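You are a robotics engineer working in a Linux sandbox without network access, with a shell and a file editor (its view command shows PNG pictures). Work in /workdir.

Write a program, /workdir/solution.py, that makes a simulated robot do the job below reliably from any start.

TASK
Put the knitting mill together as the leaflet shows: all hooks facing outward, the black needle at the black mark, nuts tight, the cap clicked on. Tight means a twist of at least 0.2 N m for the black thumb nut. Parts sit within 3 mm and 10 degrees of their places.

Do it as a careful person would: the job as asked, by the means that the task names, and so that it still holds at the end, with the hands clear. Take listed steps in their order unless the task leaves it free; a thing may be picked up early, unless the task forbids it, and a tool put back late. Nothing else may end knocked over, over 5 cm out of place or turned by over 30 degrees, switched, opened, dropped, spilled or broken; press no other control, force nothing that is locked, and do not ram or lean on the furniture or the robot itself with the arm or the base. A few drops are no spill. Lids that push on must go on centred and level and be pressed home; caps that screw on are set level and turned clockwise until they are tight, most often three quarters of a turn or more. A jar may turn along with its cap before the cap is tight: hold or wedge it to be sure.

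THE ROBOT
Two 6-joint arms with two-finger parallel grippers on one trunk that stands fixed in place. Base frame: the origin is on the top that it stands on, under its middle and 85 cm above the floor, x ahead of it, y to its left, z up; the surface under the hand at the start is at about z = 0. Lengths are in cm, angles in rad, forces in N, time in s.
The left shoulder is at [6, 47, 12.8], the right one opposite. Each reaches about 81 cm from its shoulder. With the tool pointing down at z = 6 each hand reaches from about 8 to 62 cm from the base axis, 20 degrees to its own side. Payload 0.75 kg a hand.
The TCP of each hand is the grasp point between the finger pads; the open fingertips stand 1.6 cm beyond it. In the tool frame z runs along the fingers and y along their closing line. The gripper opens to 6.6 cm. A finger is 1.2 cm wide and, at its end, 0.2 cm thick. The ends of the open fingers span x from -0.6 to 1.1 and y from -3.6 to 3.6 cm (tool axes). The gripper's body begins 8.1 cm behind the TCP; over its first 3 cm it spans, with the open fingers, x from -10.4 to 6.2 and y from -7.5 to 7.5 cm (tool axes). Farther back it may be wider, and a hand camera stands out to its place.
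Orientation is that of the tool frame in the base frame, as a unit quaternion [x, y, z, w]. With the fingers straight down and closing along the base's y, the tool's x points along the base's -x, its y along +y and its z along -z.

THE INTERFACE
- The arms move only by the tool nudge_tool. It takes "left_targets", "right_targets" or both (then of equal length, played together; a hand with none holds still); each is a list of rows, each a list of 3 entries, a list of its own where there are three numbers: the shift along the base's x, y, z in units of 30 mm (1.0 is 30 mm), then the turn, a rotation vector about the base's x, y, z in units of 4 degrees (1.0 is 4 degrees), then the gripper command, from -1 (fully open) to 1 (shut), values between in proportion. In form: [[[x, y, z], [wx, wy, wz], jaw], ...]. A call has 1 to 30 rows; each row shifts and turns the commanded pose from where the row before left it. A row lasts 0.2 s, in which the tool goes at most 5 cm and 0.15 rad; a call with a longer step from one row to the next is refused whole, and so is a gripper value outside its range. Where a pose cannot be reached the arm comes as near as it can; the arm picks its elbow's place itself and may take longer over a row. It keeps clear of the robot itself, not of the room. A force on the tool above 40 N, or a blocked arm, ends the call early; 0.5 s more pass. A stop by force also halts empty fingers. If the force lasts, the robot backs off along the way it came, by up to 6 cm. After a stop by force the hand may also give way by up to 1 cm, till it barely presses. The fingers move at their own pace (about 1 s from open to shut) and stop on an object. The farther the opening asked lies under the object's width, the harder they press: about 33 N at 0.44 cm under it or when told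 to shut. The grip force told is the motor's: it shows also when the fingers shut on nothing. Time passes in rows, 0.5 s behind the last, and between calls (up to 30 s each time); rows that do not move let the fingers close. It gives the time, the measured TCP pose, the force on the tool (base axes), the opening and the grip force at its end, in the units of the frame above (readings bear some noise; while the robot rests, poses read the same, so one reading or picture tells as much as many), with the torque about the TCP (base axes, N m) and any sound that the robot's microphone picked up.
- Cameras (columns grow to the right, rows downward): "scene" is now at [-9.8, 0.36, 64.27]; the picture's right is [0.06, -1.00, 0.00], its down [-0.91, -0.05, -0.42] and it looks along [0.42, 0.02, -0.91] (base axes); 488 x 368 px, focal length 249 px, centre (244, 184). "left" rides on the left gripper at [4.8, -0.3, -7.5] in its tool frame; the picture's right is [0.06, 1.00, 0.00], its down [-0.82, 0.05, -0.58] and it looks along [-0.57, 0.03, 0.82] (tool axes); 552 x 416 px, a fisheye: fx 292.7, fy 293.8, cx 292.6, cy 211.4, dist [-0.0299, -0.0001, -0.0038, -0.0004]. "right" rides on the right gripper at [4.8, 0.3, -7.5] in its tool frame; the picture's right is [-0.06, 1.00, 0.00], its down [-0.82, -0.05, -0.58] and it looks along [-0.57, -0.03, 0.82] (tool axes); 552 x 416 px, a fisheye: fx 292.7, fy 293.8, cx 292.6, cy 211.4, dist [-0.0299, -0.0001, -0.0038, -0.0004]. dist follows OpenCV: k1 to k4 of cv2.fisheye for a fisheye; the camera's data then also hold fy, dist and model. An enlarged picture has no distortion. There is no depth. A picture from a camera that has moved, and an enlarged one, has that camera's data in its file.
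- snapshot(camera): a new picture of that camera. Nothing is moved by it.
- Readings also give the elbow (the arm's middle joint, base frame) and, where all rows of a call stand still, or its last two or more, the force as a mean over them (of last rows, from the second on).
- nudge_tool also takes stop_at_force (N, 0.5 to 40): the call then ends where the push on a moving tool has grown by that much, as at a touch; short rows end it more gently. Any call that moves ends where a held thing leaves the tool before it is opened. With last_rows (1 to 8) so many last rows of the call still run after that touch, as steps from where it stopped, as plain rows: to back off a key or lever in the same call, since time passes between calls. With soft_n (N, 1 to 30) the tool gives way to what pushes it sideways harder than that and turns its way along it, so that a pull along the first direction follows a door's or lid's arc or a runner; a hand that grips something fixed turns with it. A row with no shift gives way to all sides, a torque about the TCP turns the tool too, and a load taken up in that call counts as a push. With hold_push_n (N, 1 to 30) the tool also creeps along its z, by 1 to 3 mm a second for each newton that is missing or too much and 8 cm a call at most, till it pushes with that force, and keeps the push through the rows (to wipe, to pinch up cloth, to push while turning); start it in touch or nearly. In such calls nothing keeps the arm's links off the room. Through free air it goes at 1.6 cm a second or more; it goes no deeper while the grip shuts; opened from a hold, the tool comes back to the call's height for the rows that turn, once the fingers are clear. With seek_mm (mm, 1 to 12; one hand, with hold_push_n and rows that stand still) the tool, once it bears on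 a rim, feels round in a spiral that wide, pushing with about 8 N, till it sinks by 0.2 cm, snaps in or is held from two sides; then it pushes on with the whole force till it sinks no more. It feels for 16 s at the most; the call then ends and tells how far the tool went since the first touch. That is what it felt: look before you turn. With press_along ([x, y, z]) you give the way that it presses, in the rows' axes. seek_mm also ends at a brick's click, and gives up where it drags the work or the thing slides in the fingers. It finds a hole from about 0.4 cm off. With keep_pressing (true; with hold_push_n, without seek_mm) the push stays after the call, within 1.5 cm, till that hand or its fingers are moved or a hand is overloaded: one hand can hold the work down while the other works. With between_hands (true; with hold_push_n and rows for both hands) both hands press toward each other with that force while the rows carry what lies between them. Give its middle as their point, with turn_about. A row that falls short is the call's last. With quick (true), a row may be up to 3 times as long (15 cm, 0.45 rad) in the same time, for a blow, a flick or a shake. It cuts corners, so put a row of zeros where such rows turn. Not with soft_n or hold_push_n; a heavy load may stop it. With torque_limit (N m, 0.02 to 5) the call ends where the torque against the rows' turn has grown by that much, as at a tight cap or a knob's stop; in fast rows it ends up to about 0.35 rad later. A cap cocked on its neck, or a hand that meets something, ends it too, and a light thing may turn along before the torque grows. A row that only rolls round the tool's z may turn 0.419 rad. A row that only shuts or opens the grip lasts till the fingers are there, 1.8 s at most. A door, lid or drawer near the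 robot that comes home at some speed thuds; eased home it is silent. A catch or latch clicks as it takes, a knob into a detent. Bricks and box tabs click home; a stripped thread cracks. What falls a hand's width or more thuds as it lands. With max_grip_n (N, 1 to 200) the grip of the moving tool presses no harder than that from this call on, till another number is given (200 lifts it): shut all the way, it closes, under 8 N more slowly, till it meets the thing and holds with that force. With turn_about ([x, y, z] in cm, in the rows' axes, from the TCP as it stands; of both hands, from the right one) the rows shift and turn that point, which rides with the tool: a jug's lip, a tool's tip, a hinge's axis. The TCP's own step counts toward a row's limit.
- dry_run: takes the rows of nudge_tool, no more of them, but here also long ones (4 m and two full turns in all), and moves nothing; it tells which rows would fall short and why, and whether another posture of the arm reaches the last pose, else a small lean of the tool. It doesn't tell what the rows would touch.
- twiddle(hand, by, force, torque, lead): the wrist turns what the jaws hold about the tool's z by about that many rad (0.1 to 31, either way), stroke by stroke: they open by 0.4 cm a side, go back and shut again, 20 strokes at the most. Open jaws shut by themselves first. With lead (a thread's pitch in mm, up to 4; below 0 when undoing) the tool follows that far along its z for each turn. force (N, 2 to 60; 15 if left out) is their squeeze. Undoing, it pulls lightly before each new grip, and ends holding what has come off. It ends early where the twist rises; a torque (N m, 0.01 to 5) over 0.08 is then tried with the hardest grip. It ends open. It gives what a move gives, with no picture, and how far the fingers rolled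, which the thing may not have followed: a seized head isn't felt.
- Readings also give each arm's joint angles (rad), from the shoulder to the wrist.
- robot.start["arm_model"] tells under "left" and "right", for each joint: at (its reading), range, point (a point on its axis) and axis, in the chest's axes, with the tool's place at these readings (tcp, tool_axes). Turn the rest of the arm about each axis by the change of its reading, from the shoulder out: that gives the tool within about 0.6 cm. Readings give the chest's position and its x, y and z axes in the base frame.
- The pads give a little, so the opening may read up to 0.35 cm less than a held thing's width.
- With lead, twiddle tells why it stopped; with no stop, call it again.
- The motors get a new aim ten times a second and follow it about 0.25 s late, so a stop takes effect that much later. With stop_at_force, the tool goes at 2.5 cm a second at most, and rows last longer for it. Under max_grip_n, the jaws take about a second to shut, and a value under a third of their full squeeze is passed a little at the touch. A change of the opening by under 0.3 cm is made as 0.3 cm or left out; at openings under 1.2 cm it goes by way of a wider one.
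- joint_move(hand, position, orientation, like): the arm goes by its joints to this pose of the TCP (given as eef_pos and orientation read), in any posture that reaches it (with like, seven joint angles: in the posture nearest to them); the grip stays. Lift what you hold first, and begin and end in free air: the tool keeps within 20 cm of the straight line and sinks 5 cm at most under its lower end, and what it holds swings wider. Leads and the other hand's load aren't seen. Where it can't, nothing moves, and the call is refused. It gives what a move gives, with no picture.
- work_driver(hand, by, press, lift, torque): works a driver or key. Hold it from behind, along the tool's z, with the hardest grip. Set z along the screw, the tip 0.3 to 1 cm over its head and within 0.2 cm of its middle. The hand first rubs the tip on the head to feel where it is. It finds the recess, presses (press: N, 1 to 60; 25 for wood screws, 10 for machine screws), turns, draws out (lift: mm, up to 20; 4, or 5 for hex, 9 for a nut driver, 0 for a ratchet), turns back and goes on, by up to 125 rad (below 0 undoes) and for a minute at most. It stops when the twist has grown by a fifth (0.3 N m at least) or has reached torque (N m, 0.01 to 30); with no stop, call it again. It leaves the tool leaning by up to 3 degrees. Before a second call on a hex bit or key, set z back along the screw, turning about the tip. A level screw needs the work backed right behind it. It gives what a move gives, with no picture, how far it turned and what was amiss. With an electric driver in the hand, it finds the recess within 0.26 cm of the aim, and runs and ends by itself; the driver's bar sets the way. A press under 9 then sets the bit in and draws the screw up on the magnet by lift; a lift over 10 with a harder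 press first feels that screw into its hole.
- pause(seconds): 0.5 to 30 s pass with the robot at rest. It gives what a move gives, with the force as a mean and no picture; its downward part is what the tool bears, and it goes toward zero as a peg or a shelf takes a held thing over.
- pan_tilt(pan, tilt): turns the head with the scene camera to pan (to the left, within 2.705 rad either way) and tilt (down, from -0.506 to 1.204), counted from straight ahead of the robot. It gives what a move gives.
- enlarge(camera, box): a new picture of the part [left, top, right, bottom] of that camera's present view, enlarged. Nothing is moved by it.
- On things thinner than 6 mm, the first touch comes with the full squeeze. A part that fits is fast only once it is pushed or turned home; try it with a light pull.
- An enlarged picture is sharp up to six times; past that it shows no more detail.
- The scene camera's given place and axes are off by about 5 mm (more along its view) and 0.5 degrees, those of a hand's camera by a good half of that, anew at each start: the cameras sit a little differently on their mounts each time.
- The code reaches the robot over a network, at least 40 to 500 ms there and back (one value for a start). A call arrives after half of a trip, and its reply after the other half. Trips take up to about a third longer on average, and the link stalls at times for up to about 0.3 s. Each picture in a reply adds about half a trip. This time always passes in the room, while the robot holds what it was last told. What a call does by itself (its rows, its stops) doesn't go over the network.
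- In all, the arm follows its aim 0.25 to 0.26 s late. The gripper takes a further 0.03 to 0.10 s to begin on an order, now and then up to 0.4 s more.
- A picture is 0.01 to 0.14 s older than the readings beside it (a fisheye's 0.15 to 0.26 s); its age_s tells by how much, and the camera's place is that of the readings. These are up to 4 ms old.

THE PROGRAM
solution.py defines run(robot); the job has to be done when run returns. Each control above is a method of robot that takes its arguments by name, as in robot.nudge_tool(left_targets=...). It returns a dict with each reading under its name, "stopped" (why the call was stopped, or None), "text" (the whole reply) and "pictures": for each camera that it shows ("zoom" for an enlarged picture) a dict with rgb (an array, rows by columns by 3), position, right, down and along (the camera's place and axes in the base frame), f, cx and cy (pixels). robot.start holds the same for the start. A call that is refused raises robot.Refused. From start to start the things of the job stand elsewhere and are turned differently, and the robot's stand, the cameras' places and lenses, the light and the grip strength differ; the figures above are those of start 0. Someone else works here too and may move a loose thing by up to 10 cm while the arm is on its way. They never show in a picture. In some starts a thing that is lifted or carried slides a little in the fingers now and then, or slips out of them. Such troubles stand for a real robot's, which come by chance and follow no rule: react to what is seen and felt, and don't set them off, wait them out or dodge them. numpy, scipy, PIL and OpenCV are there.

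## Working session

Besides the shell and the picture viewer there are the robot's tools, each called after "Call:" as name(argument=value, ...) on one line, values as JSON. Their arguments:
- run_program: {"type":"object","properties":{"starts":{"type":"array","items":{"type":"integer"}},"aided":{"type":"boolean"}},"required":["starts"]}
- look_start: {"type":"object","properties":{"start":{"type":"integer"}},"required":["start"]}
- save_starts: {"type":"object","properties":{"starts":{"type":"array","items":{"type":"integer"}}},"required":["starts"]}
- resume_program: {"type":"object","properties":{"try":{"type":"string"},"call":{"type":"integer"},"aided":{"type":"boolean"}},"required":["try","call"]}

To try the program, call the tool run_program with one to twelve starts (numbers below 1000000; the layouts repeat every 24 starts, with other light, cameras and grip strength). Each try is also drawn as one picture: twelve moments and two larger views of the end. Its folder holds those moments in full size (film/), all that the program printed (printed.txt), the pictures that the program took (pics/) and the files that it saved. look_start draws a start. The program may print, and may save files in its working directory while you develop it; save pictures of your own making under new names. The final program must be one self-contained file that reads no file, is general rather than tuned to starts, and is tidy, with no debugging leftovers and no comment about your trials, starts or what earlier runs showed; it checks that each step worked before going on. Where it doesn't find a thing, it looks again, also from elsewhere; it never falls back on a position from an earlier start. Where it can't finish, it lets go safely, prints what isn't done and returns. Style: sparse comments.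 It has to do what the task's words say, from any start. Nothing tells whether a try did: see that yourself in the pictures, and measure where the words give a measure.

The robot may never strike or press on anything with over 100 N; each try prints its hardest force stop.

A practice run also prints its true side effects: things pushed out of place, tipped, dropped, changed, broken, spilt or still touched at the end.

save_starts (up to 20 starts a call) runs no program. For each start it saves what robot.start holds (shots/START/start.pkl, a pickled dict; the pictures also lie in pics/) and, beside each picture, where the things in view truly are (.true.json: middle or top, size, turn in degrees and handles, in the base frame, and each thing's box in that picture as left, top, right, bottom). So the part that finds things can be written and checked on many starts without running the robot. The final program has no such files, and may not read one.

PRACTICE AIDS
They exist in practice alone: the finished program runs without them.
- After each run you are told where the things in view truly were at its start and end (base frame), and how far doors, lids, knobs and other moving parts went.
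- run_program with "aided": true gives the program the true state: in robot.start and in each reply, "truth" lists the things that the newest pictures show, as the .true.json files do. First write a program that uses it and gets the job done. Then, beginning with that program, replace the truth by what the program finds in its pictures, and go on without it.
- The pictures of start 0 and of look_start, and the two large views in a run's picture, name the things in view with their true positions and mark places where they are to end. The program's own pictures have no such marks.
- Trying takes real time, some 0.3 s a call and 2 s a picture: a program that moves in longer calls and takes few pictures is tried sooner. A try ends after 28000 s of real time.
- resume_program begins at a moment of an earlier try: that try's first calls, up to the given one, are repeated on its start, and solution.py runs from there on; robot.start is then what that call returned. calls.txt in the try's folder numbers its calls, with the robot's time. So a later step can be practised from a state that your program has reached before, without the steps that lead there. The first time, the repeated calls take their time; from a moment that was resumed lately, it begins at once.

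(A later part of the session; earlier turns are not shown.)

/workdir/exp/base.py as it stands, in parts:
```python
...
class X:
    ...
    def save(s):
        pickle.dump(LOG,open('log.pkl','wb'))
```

Call:
run_program(starts=[147,148,149,150,151,152,153,155,156,157])

```text
start 147: the program ran to its end; ended at 1310 s after 685 calls; force stops 0; side effects: none; picture: runs/067_start147/film.png
truly, at the start (base frame, cm): yellow gear ring middle [23.3, 29.5, 1.6], turned 127.0 degrees; teal clamp ring middle [24.8, -24.0, 1.4], turned -50.0 degrees; black hook needle middle [11.0, 21.4, 4.5], turned 180.0 degrees; blue hook needle middle [11.0, 17.8, 4.5], turned 180.0 degrees; blue hook needle middle [11.0, 14.2, 4.5], turned 180.0 degrees; blue hook needle middle [11.0, -14.2, 4.5], turned 180.0 degrees; blue hook needle middle [11.0, -17.8, 4.5], turned 180.0 degrees; blue hook needle middle [11.0, -21.4, 4.5], turned 180.0 degrees; blue hook needle middle [11.0, -25.0, 4.5], turned 180.0 degrees; blue hook needle middle [11.0, -28.6, 4.5], turned 180.0 degrees; blue hook needle middle [11.0, -32.2, 4.5], turned 180.0 degrees; blue hook needle middle [11.0, 32.2, 4.5], turned 180.0 degrees; blue hook needle middle [11.0, 28.6, 4.5], turned 180.0 degrees; blue hook needle middle [11.0, 25.0, 4.5], turned 180.0 degrees; white crank wheel middle [10.9, -2.8, 4.2], turned -90.0 degrees; green yarn guide middle [40.2, 20.8, 0.6], turned 92.0 degrees
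truly, at the end (base frame, cm): yellow gear ring middle [23.8, 0.0, 3.0], turned 147.0 degrees; teal clamp ring middle [23.8, 0.0, 4.4], turned -61.0 degrees; black hook needle middle [18.7, 0.1, 8.1], turned 178.0 degrees; blue hook needle middle [26.3, 4.3, 8.1], turned 59.0 degrees; blue hook needle middle [28.2, 2.4, 8.1], turned 31.0 degrees; blue hook needle middle [28.8, -0.1, 8.1], turned -1.0 degrees; blue hook needle middle [28.1, -2.6, 8.1], turned -31.0 degrees; blue hook needle middle [26.2, -4.4, 8.1], turned -61.0 degrees; blue hook needle middle [23.7, -5.1, 8.1], turned -89.0 degrees; blue hook needle middle [21.2, -4.4, 8.1], turned -120.0 degrees; blue hook needle middle [19.3, -2.5, 8.1], turned -151.0 degrees; blue hook needle middle [19.4, 2.6, 8.1], turned 149.0 degrees; blue hook needle middle [21.3, 4.3, 8.1], turned 119.0 degrees; blue hook needle middle [23.8, 5.1, 8.1], turned 89.0 degrees; white crank wheel middle [17.7, -7.1, 5.6], turned -90.0 degrees; green yarn guide middle [30.0, 4.3, 6.5], turned 34.0 degrees
The mill is put together.

start 148: the program ran to its end; ended at 1311 s after 747 calls; force stops 0; side effects: none; picture: runs/067_start148/film.png
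truly, at the start (base frame, cm): yellow gear ring middle [31.6, 26.0, 1.6], turned 78.0 degrees; teal clamp ring middle [24.8, -24.0, 1.4], turned -50.0 degrees; black hook needle middle [11.0, 21.4, 4.5], turned 180.0 degrees; blue hook needle middle [11.0, 17.8, 4.5], turned 180.0 degrees; blue hook needle middle [11.0, 14.2, 4.5], turned 180.0 degrees; blue hook needle middle [11.0, -14.2, 4.5], turned 180.0 degrees; blue hook needle middle [11.0, -17.8, 4.5], turned 180.0 degrees; blue hook needle middle [11.0, -21.4, 4.5], turned 180.0 degrees; blue hook needle middle [11.0, -25.0, 4.5], turned 180.0 degrees; blue hook needle middle [11.0, -28.6, 4.5], turned 180.0 degrees; blue hook needle middle [11.0, -32.2, 4.5], turned 180.0 degrees; blue hook needle middle [11.0, 32.2, 4.5], turned 180.0 degrees; blue hook needle middle [11.0, 28.6, 4.5], turned 180.0 degrees; blue hook needle middle [11.0, 25.0, 4.5], turned 180.0 degrees; white crank wheel middle [10.9, -2.8, 4.2], turned -90.0 degrees; green yarn guide middle [21.2, 24.6, 1.5], turned 4.0 degrees
truly, at the end (base frame, cm): yellow gear ring middle [23.5, -0.1, 3.0], turned 95.0 degrees; teal clamp ring middle [23.4, 0.0, 4.4], turned -62.0 degrees; black hook needle middle [18.4, 0.1, 8.1], turned 178.0 degrees; blue hook needle middle [26.2, 4.1, 8.1], turned 58.0 degrees; blue hook needle middle [27.9, 2.2, 8.1], turned 28.0 degrees; blue hook needle middle [28.5, -0.3, 8.1], turned -2.0 degrees; blue hook needle middle [27.7, -2.8, 8.1], turned -33.0 degrees; blue hook needle middle [25.8, -4.6, 8.1], turned -62.0 degrees; blue hook needle middle [23.2, -5.2, 8.1], turned -92.0 degrees; blue hook needle middle [20.7, -4.3, 8.1], turned -122.0 degrees; blue hook needle middle [18.9, -2.4, 8.1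], turned -152.0 degrees; blue hook needle middle [19.1, 2.6, 8.1], turned 148.0 degrees; blue hook needle middle [21.1, 4.4, 8.1], turned 118.0 degrees; blue hook needle middle [23.7, 4.9, 8.1], turned 88.0 degrees; white crank wheel middle [17.1, -6.9, 5.6], turned -92.0 degrees; green yarn guide middle [29.9, 4.0, 6.5], turned 33.0 degrees
The mill is put together.

start 149: the program ran to its end; ended at 1300 s after 696 calls; force stops 0; side effects: none; picture: runs/067_start149/film.png
truly, at the start (base frame, cm): yellow gear ring middle [26.3, 34.4, 1.6], turned 64.0 degrees; teal clamp ring middle [24.8, -24.0, 1.4], turned -50.0 degrees; black hook needle middle [11.0, 21.4, 4.5], turned 180.0 degrees; blue hook needle middle [11.0, 17.8, 4.5], turned 180.0 degrees; blue hook needle middle [11.0, 14.2, 4.5], turned 180.0 degrees; blue hook needle middle [11.0, -17.8, 4.5], turned 180.0 degrees; blue hook needle middle [11.0, -21.4, 4.5], turned 180.0 degrees; blue hook needle middle [11.0, -25.0, 4.5], turned 180.0 degrees; blue hook needle middle [11.0, -28.6, 4.5], turned 180.0 degrees; blue hook needle middle [11.0, -32.2, 4.5], turned 180.0 degrees; blue hook needle middle [11.0, 32.2, 4.5], turned 180.0 degrees; blue hook needle middle [11.0, 28.6, 4.5], turned 180.0 degrees; blue hook needle middle [11.0, 25.0, 4.5], turned 180.0 degrees; white crank wheel middle [10.9, -2.8, 4.2], turned -90.0 degrees; green yarn guide middle [19.3, 14.8, 1.5], turned -91.0 degrees; orange row counter middle [2.0, 29.2, 1.1], turned -27.0 degrees
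truly, at the end (base frame, cm): yellow gear ring middle [23.6, 0.1, 3.0], turned -19.0 degrees; teal clamp ring middle [23.6, 0.1, 4.4], turned -63.0 degrees; black hook needle middle [18.5, 0.3, 8.1], turned 176.0 degrees; blue hook needle middle [26.3, 4.3, 8.1], turned 57.0 degrees; blue hook needle middle [28.1, 2.3, 8.1], turned 27.0 degrees; blue hook needle middle [28.6, -0.2, 8.1], turned -3.0 degrees; blue hook needle middle [27.9, -2.7, 8.1], turned -33.0 degrees; blue hook needle middle [25.9, -4.4, 8.1], turned -63.0 degrees; blue hook needle middle [23.4, -4.9, 8.1], turned -93.0 degrees; blue hook needle middle [20.9, -4.2, 8.1], turned -123.0 degrees; blue hook needle middle [19.1, -2.2, 8.1], turned -153.0 degrees; blue hook needle middle [19.3, 2.9, 8.1], turned 147.0 degrees; blue hook needle middle [21.3, 4.6, 8.1], turned 117.0 degrees; blue hook needle middle [23.9, 5.1, 8.1], turned 87.0 degrees; white crank wheel middle [17.3, -6.7, 5.6], turned -93.0 degrees; green yarn guide middle [30.1, 4.1, 6.6], turned 32.0 degrees
The mill is put together.

start 150: the program ran to its end; ended at 1561 s after 865 calls; force stops 0; side effects: none; picture: runs/067_start150/film.png
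truly, at the start (base frame, cm): yellow gear ring middle [25.3, 36.7, 1.3], turned -172.0 degrees; teal clamp ring middle [24.8, -24.0, 1.4], turned -50.0 degrees; black hook needle middle [11.0, 21.4, 4.5], turned 180.0 degrees; blue hook needle middle [11.0, 17.8, 4.5], turned 180.0 degrees; blue hook needle middle [11.0, 14.2, 4.5], turned 180.0 degrees; blue hook needle middle [11.0, -14.2, 4.5], turned 180.0 degrees; blue hook needle middle [11.0, -17.8, 4.5], turned 180.0 degrees; blue hook needle middle [11.0, -21.4, 4.5], turned 180.0 degrees; blue hook needle middle [11.0, -25.0, 4.5], turned 180.0 degrees; blue hook needle middle [11.0, -28.6, 4.5], turned 180.0 degrees; blue hook needle middle [11.0, -32.2, 4.5], turned 180.0 degrees; blue hook needle middle [11.0, 32.2, 4.5], turned 180.0 degrees; blue hook needle middle [11.0, 28.6, 4.5], turned 180.0 degrees; blue hook needle middle [11.0, 25.0, 4.5], turned 180.0 degrees; white crank wheel middle [10.9, -2.8, 4.2], turned -90.0 degrees; green yarn guide middle [35.4, 23.9, 1.2], turned -68.0 degrees
truly, at the end (base frame, cm): yellow gear ring middle [23.5, 0.2, 3.0], turned 84.0 degrees; teal clamp ring middle [23.5, 0.2, 4.4], turned -63.0 degrees; black hook needle middle [18.5, 0.5, 8.1], turned 177.0 degrees; blue hook needle middle [26.3, 4.4, 8.1], turned 57.0 degrees; blue hook needle middle [28.0, 2.4, 8.1], turned 27.0 degrees; blue hook needle middle [28.6, -0.1, 8.1], turned -3.0 degrees; blue hook needle middle [27.7, -2.6, 8.1], turned -33.0 degrees; blue hook needle middle [25.8, -4.3, 8.1], turned -64.0 degrees; blue hook needle middle [23.2, -4.9, 8.1], turned -93.0 degrees; blue hook needle middle [20.8, -4.0, 8.1], turned -124.0 degrees; blue hook needle middle [19.0, -2.1,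 8.1], turned -154.0 degrees; blue hook needle middle [19.3, 3.0, 8.1], turned 147.0 degrees; blue hook needle middle [21.3, 4.7, 8.1], turned 117.0 degrees; blue hook needle middle [23.9, 5.3, 8.1], turned 87.0 degrees; white crank wheel middle [17.1, -6.6, 5.6], turned -94.0 degrees; green yarn guide middle [30.2, 4.2, 6.6], turned 32.0 degrees
The mill is put together.

start 151: the program ran to its end; ended at 1385 s after 712 calls; force stops 0; side effects: none; picture: runs/067_start151/film.png
truly, at the start (base frame, cm): yellow gear ring middle [22.8, 37.4, 1.3], turned 39.0 degrees; teal clamp ring middle [24.8, -24.0, 1.4], turned -50.0 degrees; black hook needle middle [11.1, 21.4, 4.5], turned 180.0 degrees; blue hook needle middle [11.0, 17.8, 4.5], turned 180.0 degrees; blue hook needle middle [11.0, 14.2, 4.5], turned 180.0 degrees; blue hook needle middle [11.0, -14.2, 4.5], turned 180.0 degrees; blue hook needle middle [11.0, -17.8, 4.5], turned 180.0 degrees; blue hook needle middle [11.0, -21.4, 4.5], turned 180.0 degrees; blue hook needle middle [11.0, -25.0, 4.5], turned 180.0 degrees; blue hook needle middle [11.0, -28.6, 4.5], turned 180.0 degrees; blue hook needle middle [11.0, -32.2, 4.5], turned 180.0 degrees; blue hook needle middle [11.1, 32.2, 4.5], turned 180.0 degrees; blue hook needle middle [11.1, 28.6, 4.5], turned 180.0 degrees; blue hook needle middle [11.1, 25.0, 4.5], turned 180.0 degrees; white crank wheel middle [10.9, -2.8, 4.2], turned -90.0 degrees; green yarn guide middle [24.6, 15.3, 1.5], turned -111.0 degrees
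truly, at the end (base frame, cm): yellow gear ring middle [23.7, -0.1, 3.0], turned -44.0 degrees; teal clamp ring middle [23.7, 0.0, 4.4], turned -62.0 degrees; black hook needle middle [18.7, 0.2, 8.1], turned 178.0 degrees; blue hook needle middle [26.4, 4.3, 8.1], turned 58.0 degrees; blue hook needle middle [28.2, 2.3, 8.1], turned 28.0 degrees; blue hook needle middle [28.8, -0.2, 8.1], turned -2.0 degrees; blue hook needle middle [27.9, -2.7, 8.1], turned -32.0 degrees; blue hook needle middle [26.0, -4.4, 8.1], turned -63.0 degrees; blue hook needle middle [23.5, -5.0, 8.1], turned -92.0 degrees; blue hook needle middle [21.0, -4.3, 8.1], turned -122.0 degrees; blue hook needle middle [19.3, -2.4, 8.1], turned -152.0 degrees; blue hook needle middle [19.5, 2.7, 8.1], turned 148.0 degrees; blue hook needle middle [21.3, 4.4, 8.1], turned 118.0 degrees; blue hook needle middle [23.9, 5.0, 8.1], turned 88.0 degrees; white crank wheel middle [17.4, -6.9, 5.6], turned -93.0 degrees; green yarn guide middle [30.1, 4.2, 6.6], turned 33.0 degrees
The mill is put together.

start 152: the program ran to its end; ended at 1206 s after 707 calls; force stops 0; side effects: none; picture: runs/067_start152/film.png
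truly, at the start (base frame, cm): yellow gear ring middle [33.0, 32.5, 1.3], turned 67.0 degrees; teal clamp ring middle [24.8, -24.0, 1.4], turned -50.0 degrees; black hook needle middle [11.0, 21.4, 4.5], turned -180.0 degrees; blue hook needle middle [11.0, 17.8, 4.5], turned -180.0 degrees; blue hook needle middle [11.0, 14.2, 4.5], turned -180.0 degrees; blue hook needle middle [11.0, -14.2, 4.5], turned -180.0 degrees; blue hook needle middle [11.0, -17.8, 4.5], turned -180.0 degrees; blue hook needle middle [11.0, -21.4, 4.5], turned -180.0 degrees; blue hook needle middle [11.0, -25.0, 4.5], turned -180.0 degrees; blue hook needle middle [11.0, -28.6, 4.5], turned -180.0 degrees; blue hook needle middle [11.0, -32.2, 4.5], turned -180.0 degrees; blue hook needle middle [11.0, 32.2, 4.5], turned -180.0 degrees; blue hook needle middle [11.0, 28.6, 4.5], turned -180.0 degrees; blue hook needle middle [11.0, 25.0, 4.5], turned -180.0 degrees; white crank wheel middle [10.9, -2.8, 4.2], turned -90.0 degrees; green yarn guide middle [19.2, 17.4, 1.5], turned 124.0 degrees
truly, at the end (base frame, cm): yellow gear ring middle [23.6, -0.2, 3.0], turned 64.0 degrees; teal clamp ring middle [23.7, -0.1, 4.4], turned -63.0 degrees; black hook needle middle [18.5, 0.1, 8.1], turned 177.0 degrees; blue hook needle middle [26.3, 4.1, 8.1], turned 57.0 degrees; blue hook needle middle [28.0, 2.2, 8.1], turned 27.0 degrees; blue hook needle middle [28.6, -0.4, 8.1], turned -3.0 degrees; blue hook needle middle [27.8, -2.8, 8.1], turned -33.0 degrees; blue hook needle middle [25.9, -4.6, 8.1], turned -61.0 degrees; blue hook needle middle [23.4, -5.1, 8.1], turned -93.0 degrees; blue hook needle middle [20.8, -4.3, 8.1], turned -122.0 degrees; blue hook needle middle [19.1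, -2.4, 8.1], turned -153.0 degrees; blue hook needle middle [19.4, 2.6, 8.1], turned 147.0 degrees; blue hook needle middle [21.2, 4.4, 8.1], turned 117.0 degrees; blue hook needle middle [23.8, 4.9, 8.1], turned 87.0 degrees; white crank wheel middle [17.3, -7.0, 5.6], turned -92.0 degrees; green yarn guide middle [30.0, 4.0, 6.6], turned 32.0 degrees
The mill is put together.

start 153: the program ran to its end; ended at 1447 s after 838 calls; force stops 0; side effects: none; picture: runs/067_start153/film.png
truly, at the start (base frame, cm): yellow gear ring middle [24.7, 36.7, 1.3], turned 17.0 degrees; teal clamp ring middle [24.8, -24.0, 1.4], turned -50.0 degrees; black hook needle middle [11.0, 21.4, 4.5], turned 180.0 degrees; blue hook needle middle [11.0, -17.8, 4.5], turned 180.0 degrees; blue hook needle middle [11.0, -21.4, 4.5], turned 180.0 degrees; blue hook needle middle [11.0, -25.0, 4.5], turned 180.0 degrees; blue hook needle middle [11.0, -28.6, 4.5], turned 180.0 degrees; blue hook needle middle [11.0, -32.2, 4.5], turned 180.0 degrees; blue hook needle middle [11.0, 32.2, 4.5], turned 180.0 degrees; blue hook needle middle [11.0, 28.6, 4.5], turned 180.0 degrees; blue hook needle middle [11.0, 25.0, 4.5], turned 180.0 degrees; white crank wheel middle [10.9, -2.8, 4.2], turned -90.0 degrees; green yarn guide middle [27.0, 20.9, 1.5], turned -62.0 degrees; orange row counter middle [1.1, 33.2, 1.1], turned 61.0 degrees; black thumb nut middle [11.1, 9.2, 1.7], turned -90.0 degrees; black thumb nut middle [11.1, 4.0, 1.7], turned -90.0 degrees
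truly, at the end (base frame, cm): yellow gear ring middle [23.9, 0.4, 3.0], turned -66.0 degrees; teal clamp ring middle [23.9, 0.3, 4.4], turned -63.0 degrees; black hook needle middle [18.9, 0.6, 8.1], turned 177.0 degrees; blue hook needle middle [26.6, 4.6, 8.1], turned 57.0 degrees; blue hook needle middle [28.4, 2.6, 8.1], turned 27.0 degrees; blue hook needle middle [28.9, 0.1, 8.1], turned -3.0 degrees; blue hook needle middle [28.1, -2.4, 8.1], turned -33.0 degrees; blue hook needle middle [26.2, -4.2, 8.1], turned -63.0 degrees; blue hook needle middle [23.6, -4.6, 8.1], turned -93.0 degrees; blue hook needle middle [21.2, -3.9, 8.1], turned -122.0 degrees; blue hook needle middle [19.4, -2.0, 8.1], turned -153.0 degrees; blue hook needle middle [19.7, 3.1, 8.1], turned 147.0 degrees; blue hook needle middle [21.6, 4.9, 8.1], turned 117.0 degrees; blue hook needle middle [24.2, 5.4, 8.1], turned 87.0 degrees; white crank wheel middle [17.6, -6.4, 5.6], turned -93.0 degrees; green yarn guide middle [30.4, 4.5, 6.6], turned 32.0 degrees
The mill is put together.

start 155: the program ran to its end; ended at 1184 s after 719 calls; force stops 0; side effects: none; picture: runs/067_start155/film.png
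truly, at the start (base frame, cm): yellow gear ring middle [27.4, 31.6, 1.6], turned -136.0 degrees; teal clamp ring middle [24.8, -24.0, 1.4], turned -50.0 degrees; black hook needle middle [11.0, 21.4, 4.5], turned 180.0 degrees; blue hook needle middle [11.0, -14.2, 4.5], turned 180.0 degrees; blue hook needle middle [11.0, -17.8, 4.5], turned 180.0 degrees; blue hook needle middle [11.0, -21.4, 4.5], turned 180.0 degrees; blue hook needle middle [11.0, -25.0, 4.5], turned 180.0 degrees; blue hook needle middle [11.0, -28.6, 4.5], turned 180.0 degrees; blue hook needle middle [11.0, -32.2, 4.5], turned 180.0 degrees; blue hook needle middle [11.0, 32.2, 4.5], turned 180.0 degrees; blue hook needle middle [11.0, 28.6, 4.5], turned 180.0 degrees; blue hook needle middle [11.0, 25.0, 4.5], turned 180.0 degrees; white crank wheel middle [10.9, -2.8, 4.2], turned -90.0 degrees; green yarn guide middle [39.1, 19.5, 0.6], turned 148.0 degrees; orange row counter middle [0.8, 19.4, 1.1], turned 79.0 degrees; black thumb nut middle [12.0, 10.5, 1.7], turned -121.0 degrees
truly, at the end (base frame, cm): yellow gear ring middle [23.6, -0.2, 3.0], turned 143.0 degrees; teal clamp ring middle [23.8, -0.2, 4.4], turned -62.0 degrees; black hook needle middle [18.7, 0.0, 8.1], turned 178.0 degrees; blue hook needle middle [26.4, 4.1, 8.1], turned 58.0 degrees; blue hook needle middle [28.2, 2.2, 8.1], turned 27.0 degrees; blue hook needle middle [28.8, -0.4, 8.1], turned -2.0 degrees; blue hook needle middle [28.0, -2.9, 8.1], turned -32.0 degrees; blue hook needle middle [26.0, -4.6, 8.1], turned -62.0 degrees; blue hook needle middle [23.5, -5.2, 8.1], turned -92.0 degrees; blue hook needle middle [21.0, -4.4, 8.1], turned -122.0 degrees; blue hook needle middle [19.2, -2.5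, 8.1], turned -152.0 degrees; blue hook needle middle [19.4, 2.6, 8.1], turned 148.0 degrees; blue hook needle middle [21.4, 4.3, 8.1], turned 118.0 degrees; blue hook needle middle [23.8, 4.9, 8.1], turned 88.0 degrees; white crank wheel middle [17.5, -7.0, 5.6], turned -91.0 degrees; green yarn guide middle [30.2, 4.0, 6.6], turned 33.0 degrees
truly, parts that move: eyelet press lever turns from 0 (shut) to 50 (open) degrees: -0 at the start, -0 to -0 on the way, -0 at the end
The mill is put together.

start 156: the program ran to its end; ended at 1475 s after 684 calls; force stops 0; side effects: none; picture: runs/067_start156/film.png
truly, at the start (base frame, cm): yellow gear ring middle [31.5, 31.3, 1.4], turned 103.0 degrees; teal clamp ring middle [24.8, -24.0, 1.4], turned -50.0 degrees; black hook needle middle [11.0, 21.4, 4.5], turned 180.0 degrees; blue hook needle middle [11.0, 17.8, 4.5], turned 180.0 degrees; blue hook needle middle [11.0, 14.2, 4.5], turned 180.0 degrees; blue hook needle middle [11.0, -14.2, 4.5], turned 180.0 degrees; blue hook needle middle [11.0, -17.8, 4.5], turned 180.0 degrees; blue hook needle middle [11.0, -21.4, 4.5], turned 180.0 degrees; blue hook needle middle [11.0, -25.0, 4.5], turned 180.0 degrees; blue hook needle middle [11.0, -28.6, 4.5], turned 180.0 degrees; blue hook needle middle [11.0, -32.2, 4.5], turned 180.0 degrees; blue hook needle middle [11.0, 32.2, 4.5], turned 180.0 degrees; blue hook needle middle [11.0, 28.6, 4.5], turned 180.0 degrees; blue hook needle middle [11.0, 25.0, 4.5], turned 180.0 degrees; white crank wheel middle [10.9, -2.8, 4.2], turned -90.0 degrees; green yarn guide middle [31.5, 15.8, 5.1], turned 180.0 degrees
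truly, at the end (base frame, cm): yellow gear ring middle [23.8, -0.1, 3.0], turned 101.0 degrees; teal clamp ring middle [23.7, -0.2, 4.4], turned -62.0 degrees; black hook needle middle [18.7, -0.1, 8.1], turned 179.0 degrees; blue hook needle middle [26.4, 4.1, 8.1], turned 59.0 degrees; blue hook needle middle [28.2, 2.2, 8.1], turned 28.0 degrees; blue hook needle middle [28.8, -0.3, 8.1], turned -2.0 degrees; blue hook needle middle [28.0, -2.8, 8.1], turned -31.0 degrees; blue hook needle middle [26.1, -4.6, 8.1], turned -62.0 degrees; blue hook needle middle [23.5, -5.2, 8.1], turned -92.0 degrees; blue hook needle middle [21.0, -4.4, 8.1], turned -121.0 degrees; blue hook needle middle [19.3, -2.5, 8.1], turned -151.0 degrees; blue hook needle middle [19.4, 2.4, 8.1], turned 148.0 degrees; blue hook needle middle [21.3, 4.3, 8.1], turned 118.0 degrees; blue hook needle middle [23.9, 4.9, 8.1], turned 88.0 degrees; white crank wheel middle [17.5, -7.1, 5.6], turned -92.0 degrees; green yarn guide middle [30.2, 4.0, 6.5], turned 33.0 degrees
The mill is put together.

start 157: the program ran to its end; ended at 1339 s after 746 calls; force stops 0; side effects: none; picture: runs/067_start157/film.png
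truly, at the start (base frame, cm): yellow gear ring middle [21.2, 31.2, 1.6], turned -9.0 degrees; teal clamp ring middle [24.8, -24.0, 1.4], turned -50.0 degrees; blue hook needle middle [11.0, -14.2, 4.5], turned -180.0 degrees; blue hook needle middle [11.0, -17.8, 4.5], turned -180.0 degrees; blue hook needle middle [11.0, -21.4, 4.5], turned -180.0 degrees; blue hook needle middle [11.0, -25.0, 4.5], turned -180.0 degrees; blue hook needle middle [11.0, -28.6, 4.5], turned -180.0 degrees; blue hook needle middle [11.0, -32.2, 4.5], turned -180.0 degrees; blue hook needle middle [11.0, 32.2, 4.5], turned -180.0 degrees; blue hook needle middle [11.0, 28.6, 4.5], turned -180.0 degrees; white crank wheel middle [10.9, -2.8, 4.2], turned -90.0 degrees; green yarn guide middle [36.1, 24.4, 1.1], turned -69.0 degrees; orange row counter middle [3.5, 16.2, 1.1], turned -164.0 degrees; black thumb nut middle [11.1, 9.2, 1.7], turned -90.0 degrees; black thumb nut middle [11.1, 4.0, 1.7], turned -90.0 degrees; red shaft cap middle [11.1, -9.4, 1.7], turned -90.0 degrees
truly, at the end (base frame, cm): yellow gear ring middle [23.8, -0.1, 3.0], turned 8.0 degrees; teal clamp ring middle [23.8, -0.1, 4.4], turned -63.0 degrees; black hook needle middle [18.8, 0.2, 8.1], turned 177.0 degrees; blue hook needle middle [26.5, 4.1, 8.1], turned 57.0 degrees; blue hook needle middle [28.3, 2.2, 8.1], turned 27.0 degrees; blue hook needle middle [28.9, -0.3, 8.1], turned -3.0 degrees; blue hook needle middle [28.0, -2.8, 8.1], turned -33.0 degrees; blue hook needle middle [26.2, -4.6, 8.1], turned -63.0 degrees; blue hook needle middle [23.6, -5.1, 8.1], turned -93.0 degrees; blue hook needle middle [21.2, -4.4, 8.1], turned -123.0 degrees; blue hook needle middle [19.4, -2.4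, 8.1], turned -153.0 degrees; blue hook needle middle [19.6, 2.7, 8.1], turned 147.0 degrees; blue hook needle middle [21.5, 4.4, 8.1], turned 118.0 degrees; blue hook needle middle [24.0, 5.0, 8.1], turned 88.0 degrees; white crank wheel middle [17.5, -7.0, 5.6], turned -93.0 degrees; green yarn guide middle [30.3, 4.0, 6.6], turned 32.0 degrees
The mill is put together.
```

```bash
cd /workdir && cmp solution.py tmp/final_066.py && python3 - <<'E'
import glob
from PIL import Image,ImageDraw
o=Image.new('RGB',(1600,930))
for i,d in enumerate(sorted(glob.glob('runs/067_*'))):
    P=sorted(glob.glob(d+'/pics/*.png'),key=lambda f:int(f.split('/')[-1].split('_')[0]))
    S=[k for k,p in enumerate(P) if p.endswith('scene.png')]
    print(d[-3:],len(S),[P[k].split('/')[-1].split('_')[0] for k in S])
    a=Image.open(P[min(S[-1]+2,len(P)-1)]).convert('RGB').resize((400,310));ImageDraw.Draw(a).text((5,5),d[-3:],fill='yellow')
    o.paste(a,(400*(i%4),310*(i//4)))
o.save('tmp/end067.png')
E
```

```text
147 7 ['000', '008', '009', '011', '213', '307', '737']
148 7 ['000', '008', '009', '011', '231', '329', '801']
149 7 ['000', '008', '009', '011', '209', '300', '749']
150 7 ['000', '008', '009', '011', '280', '473', '920']
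151 7 ['000', '007', '008', '010', '222', '327', '767']
152 7 ['000', '008', '009', '011', '219', '314', '760']
153 8 ['000', '007', '008', '010', '226', '431', '773', '893']
155 7 ['000', '007', '008', '010', '209', '313', '772']
156 7 ['000', '008', '009', '011', '219', '315', '739']
157 7 ['000', '008', '009', '011', '216', '356', '799']
```

View /workdir/tmp/end067.png

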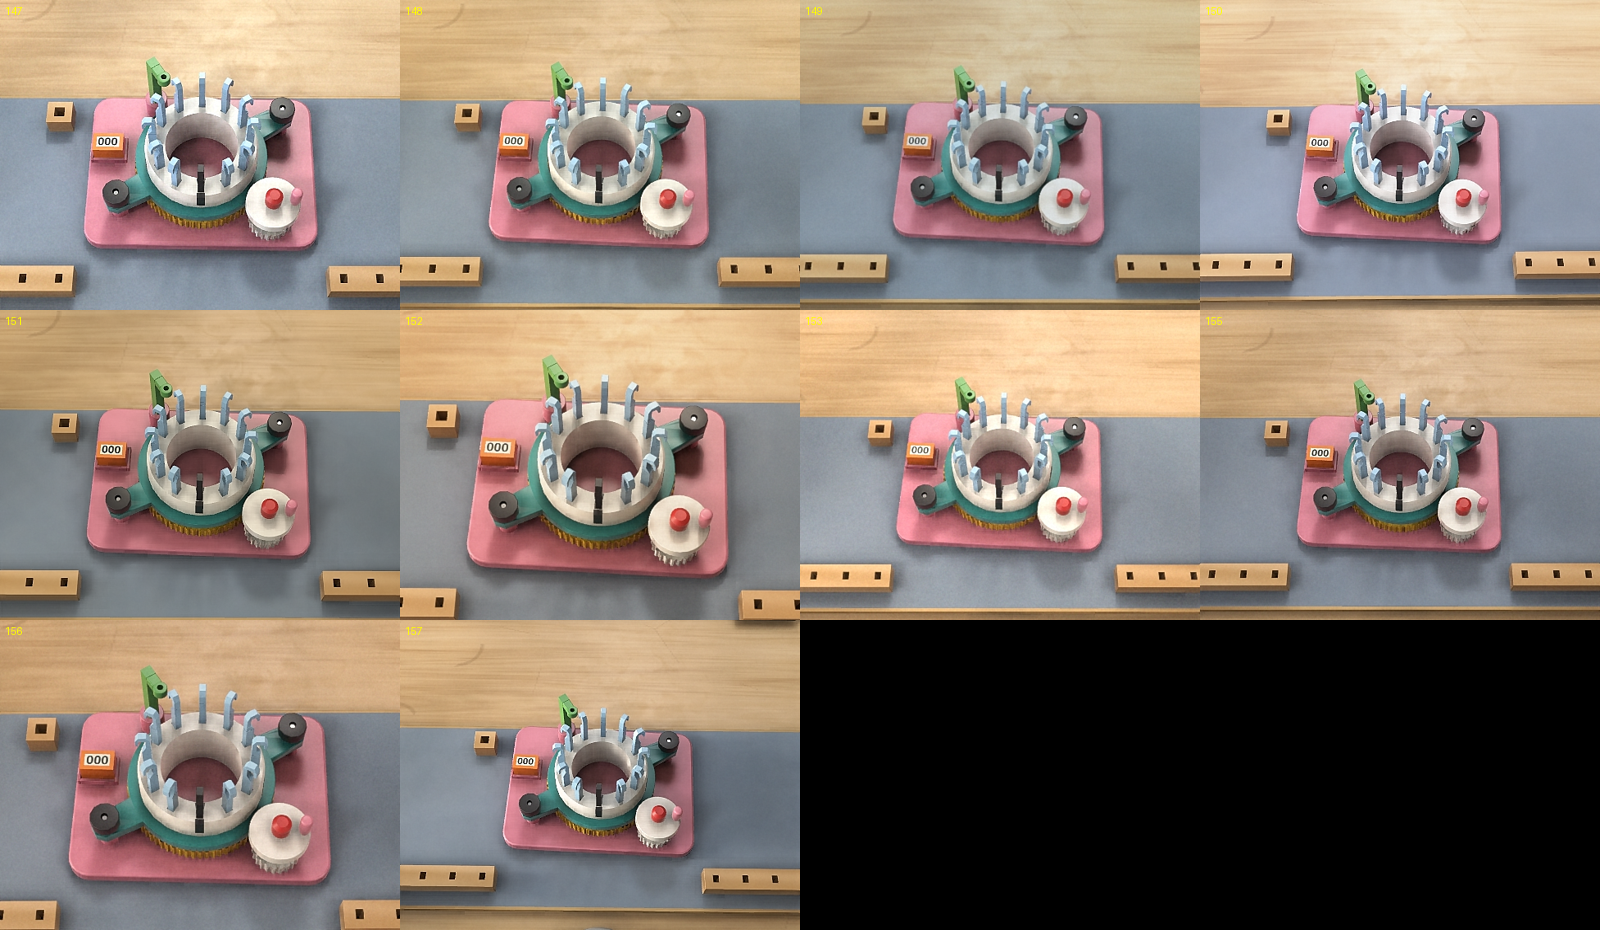

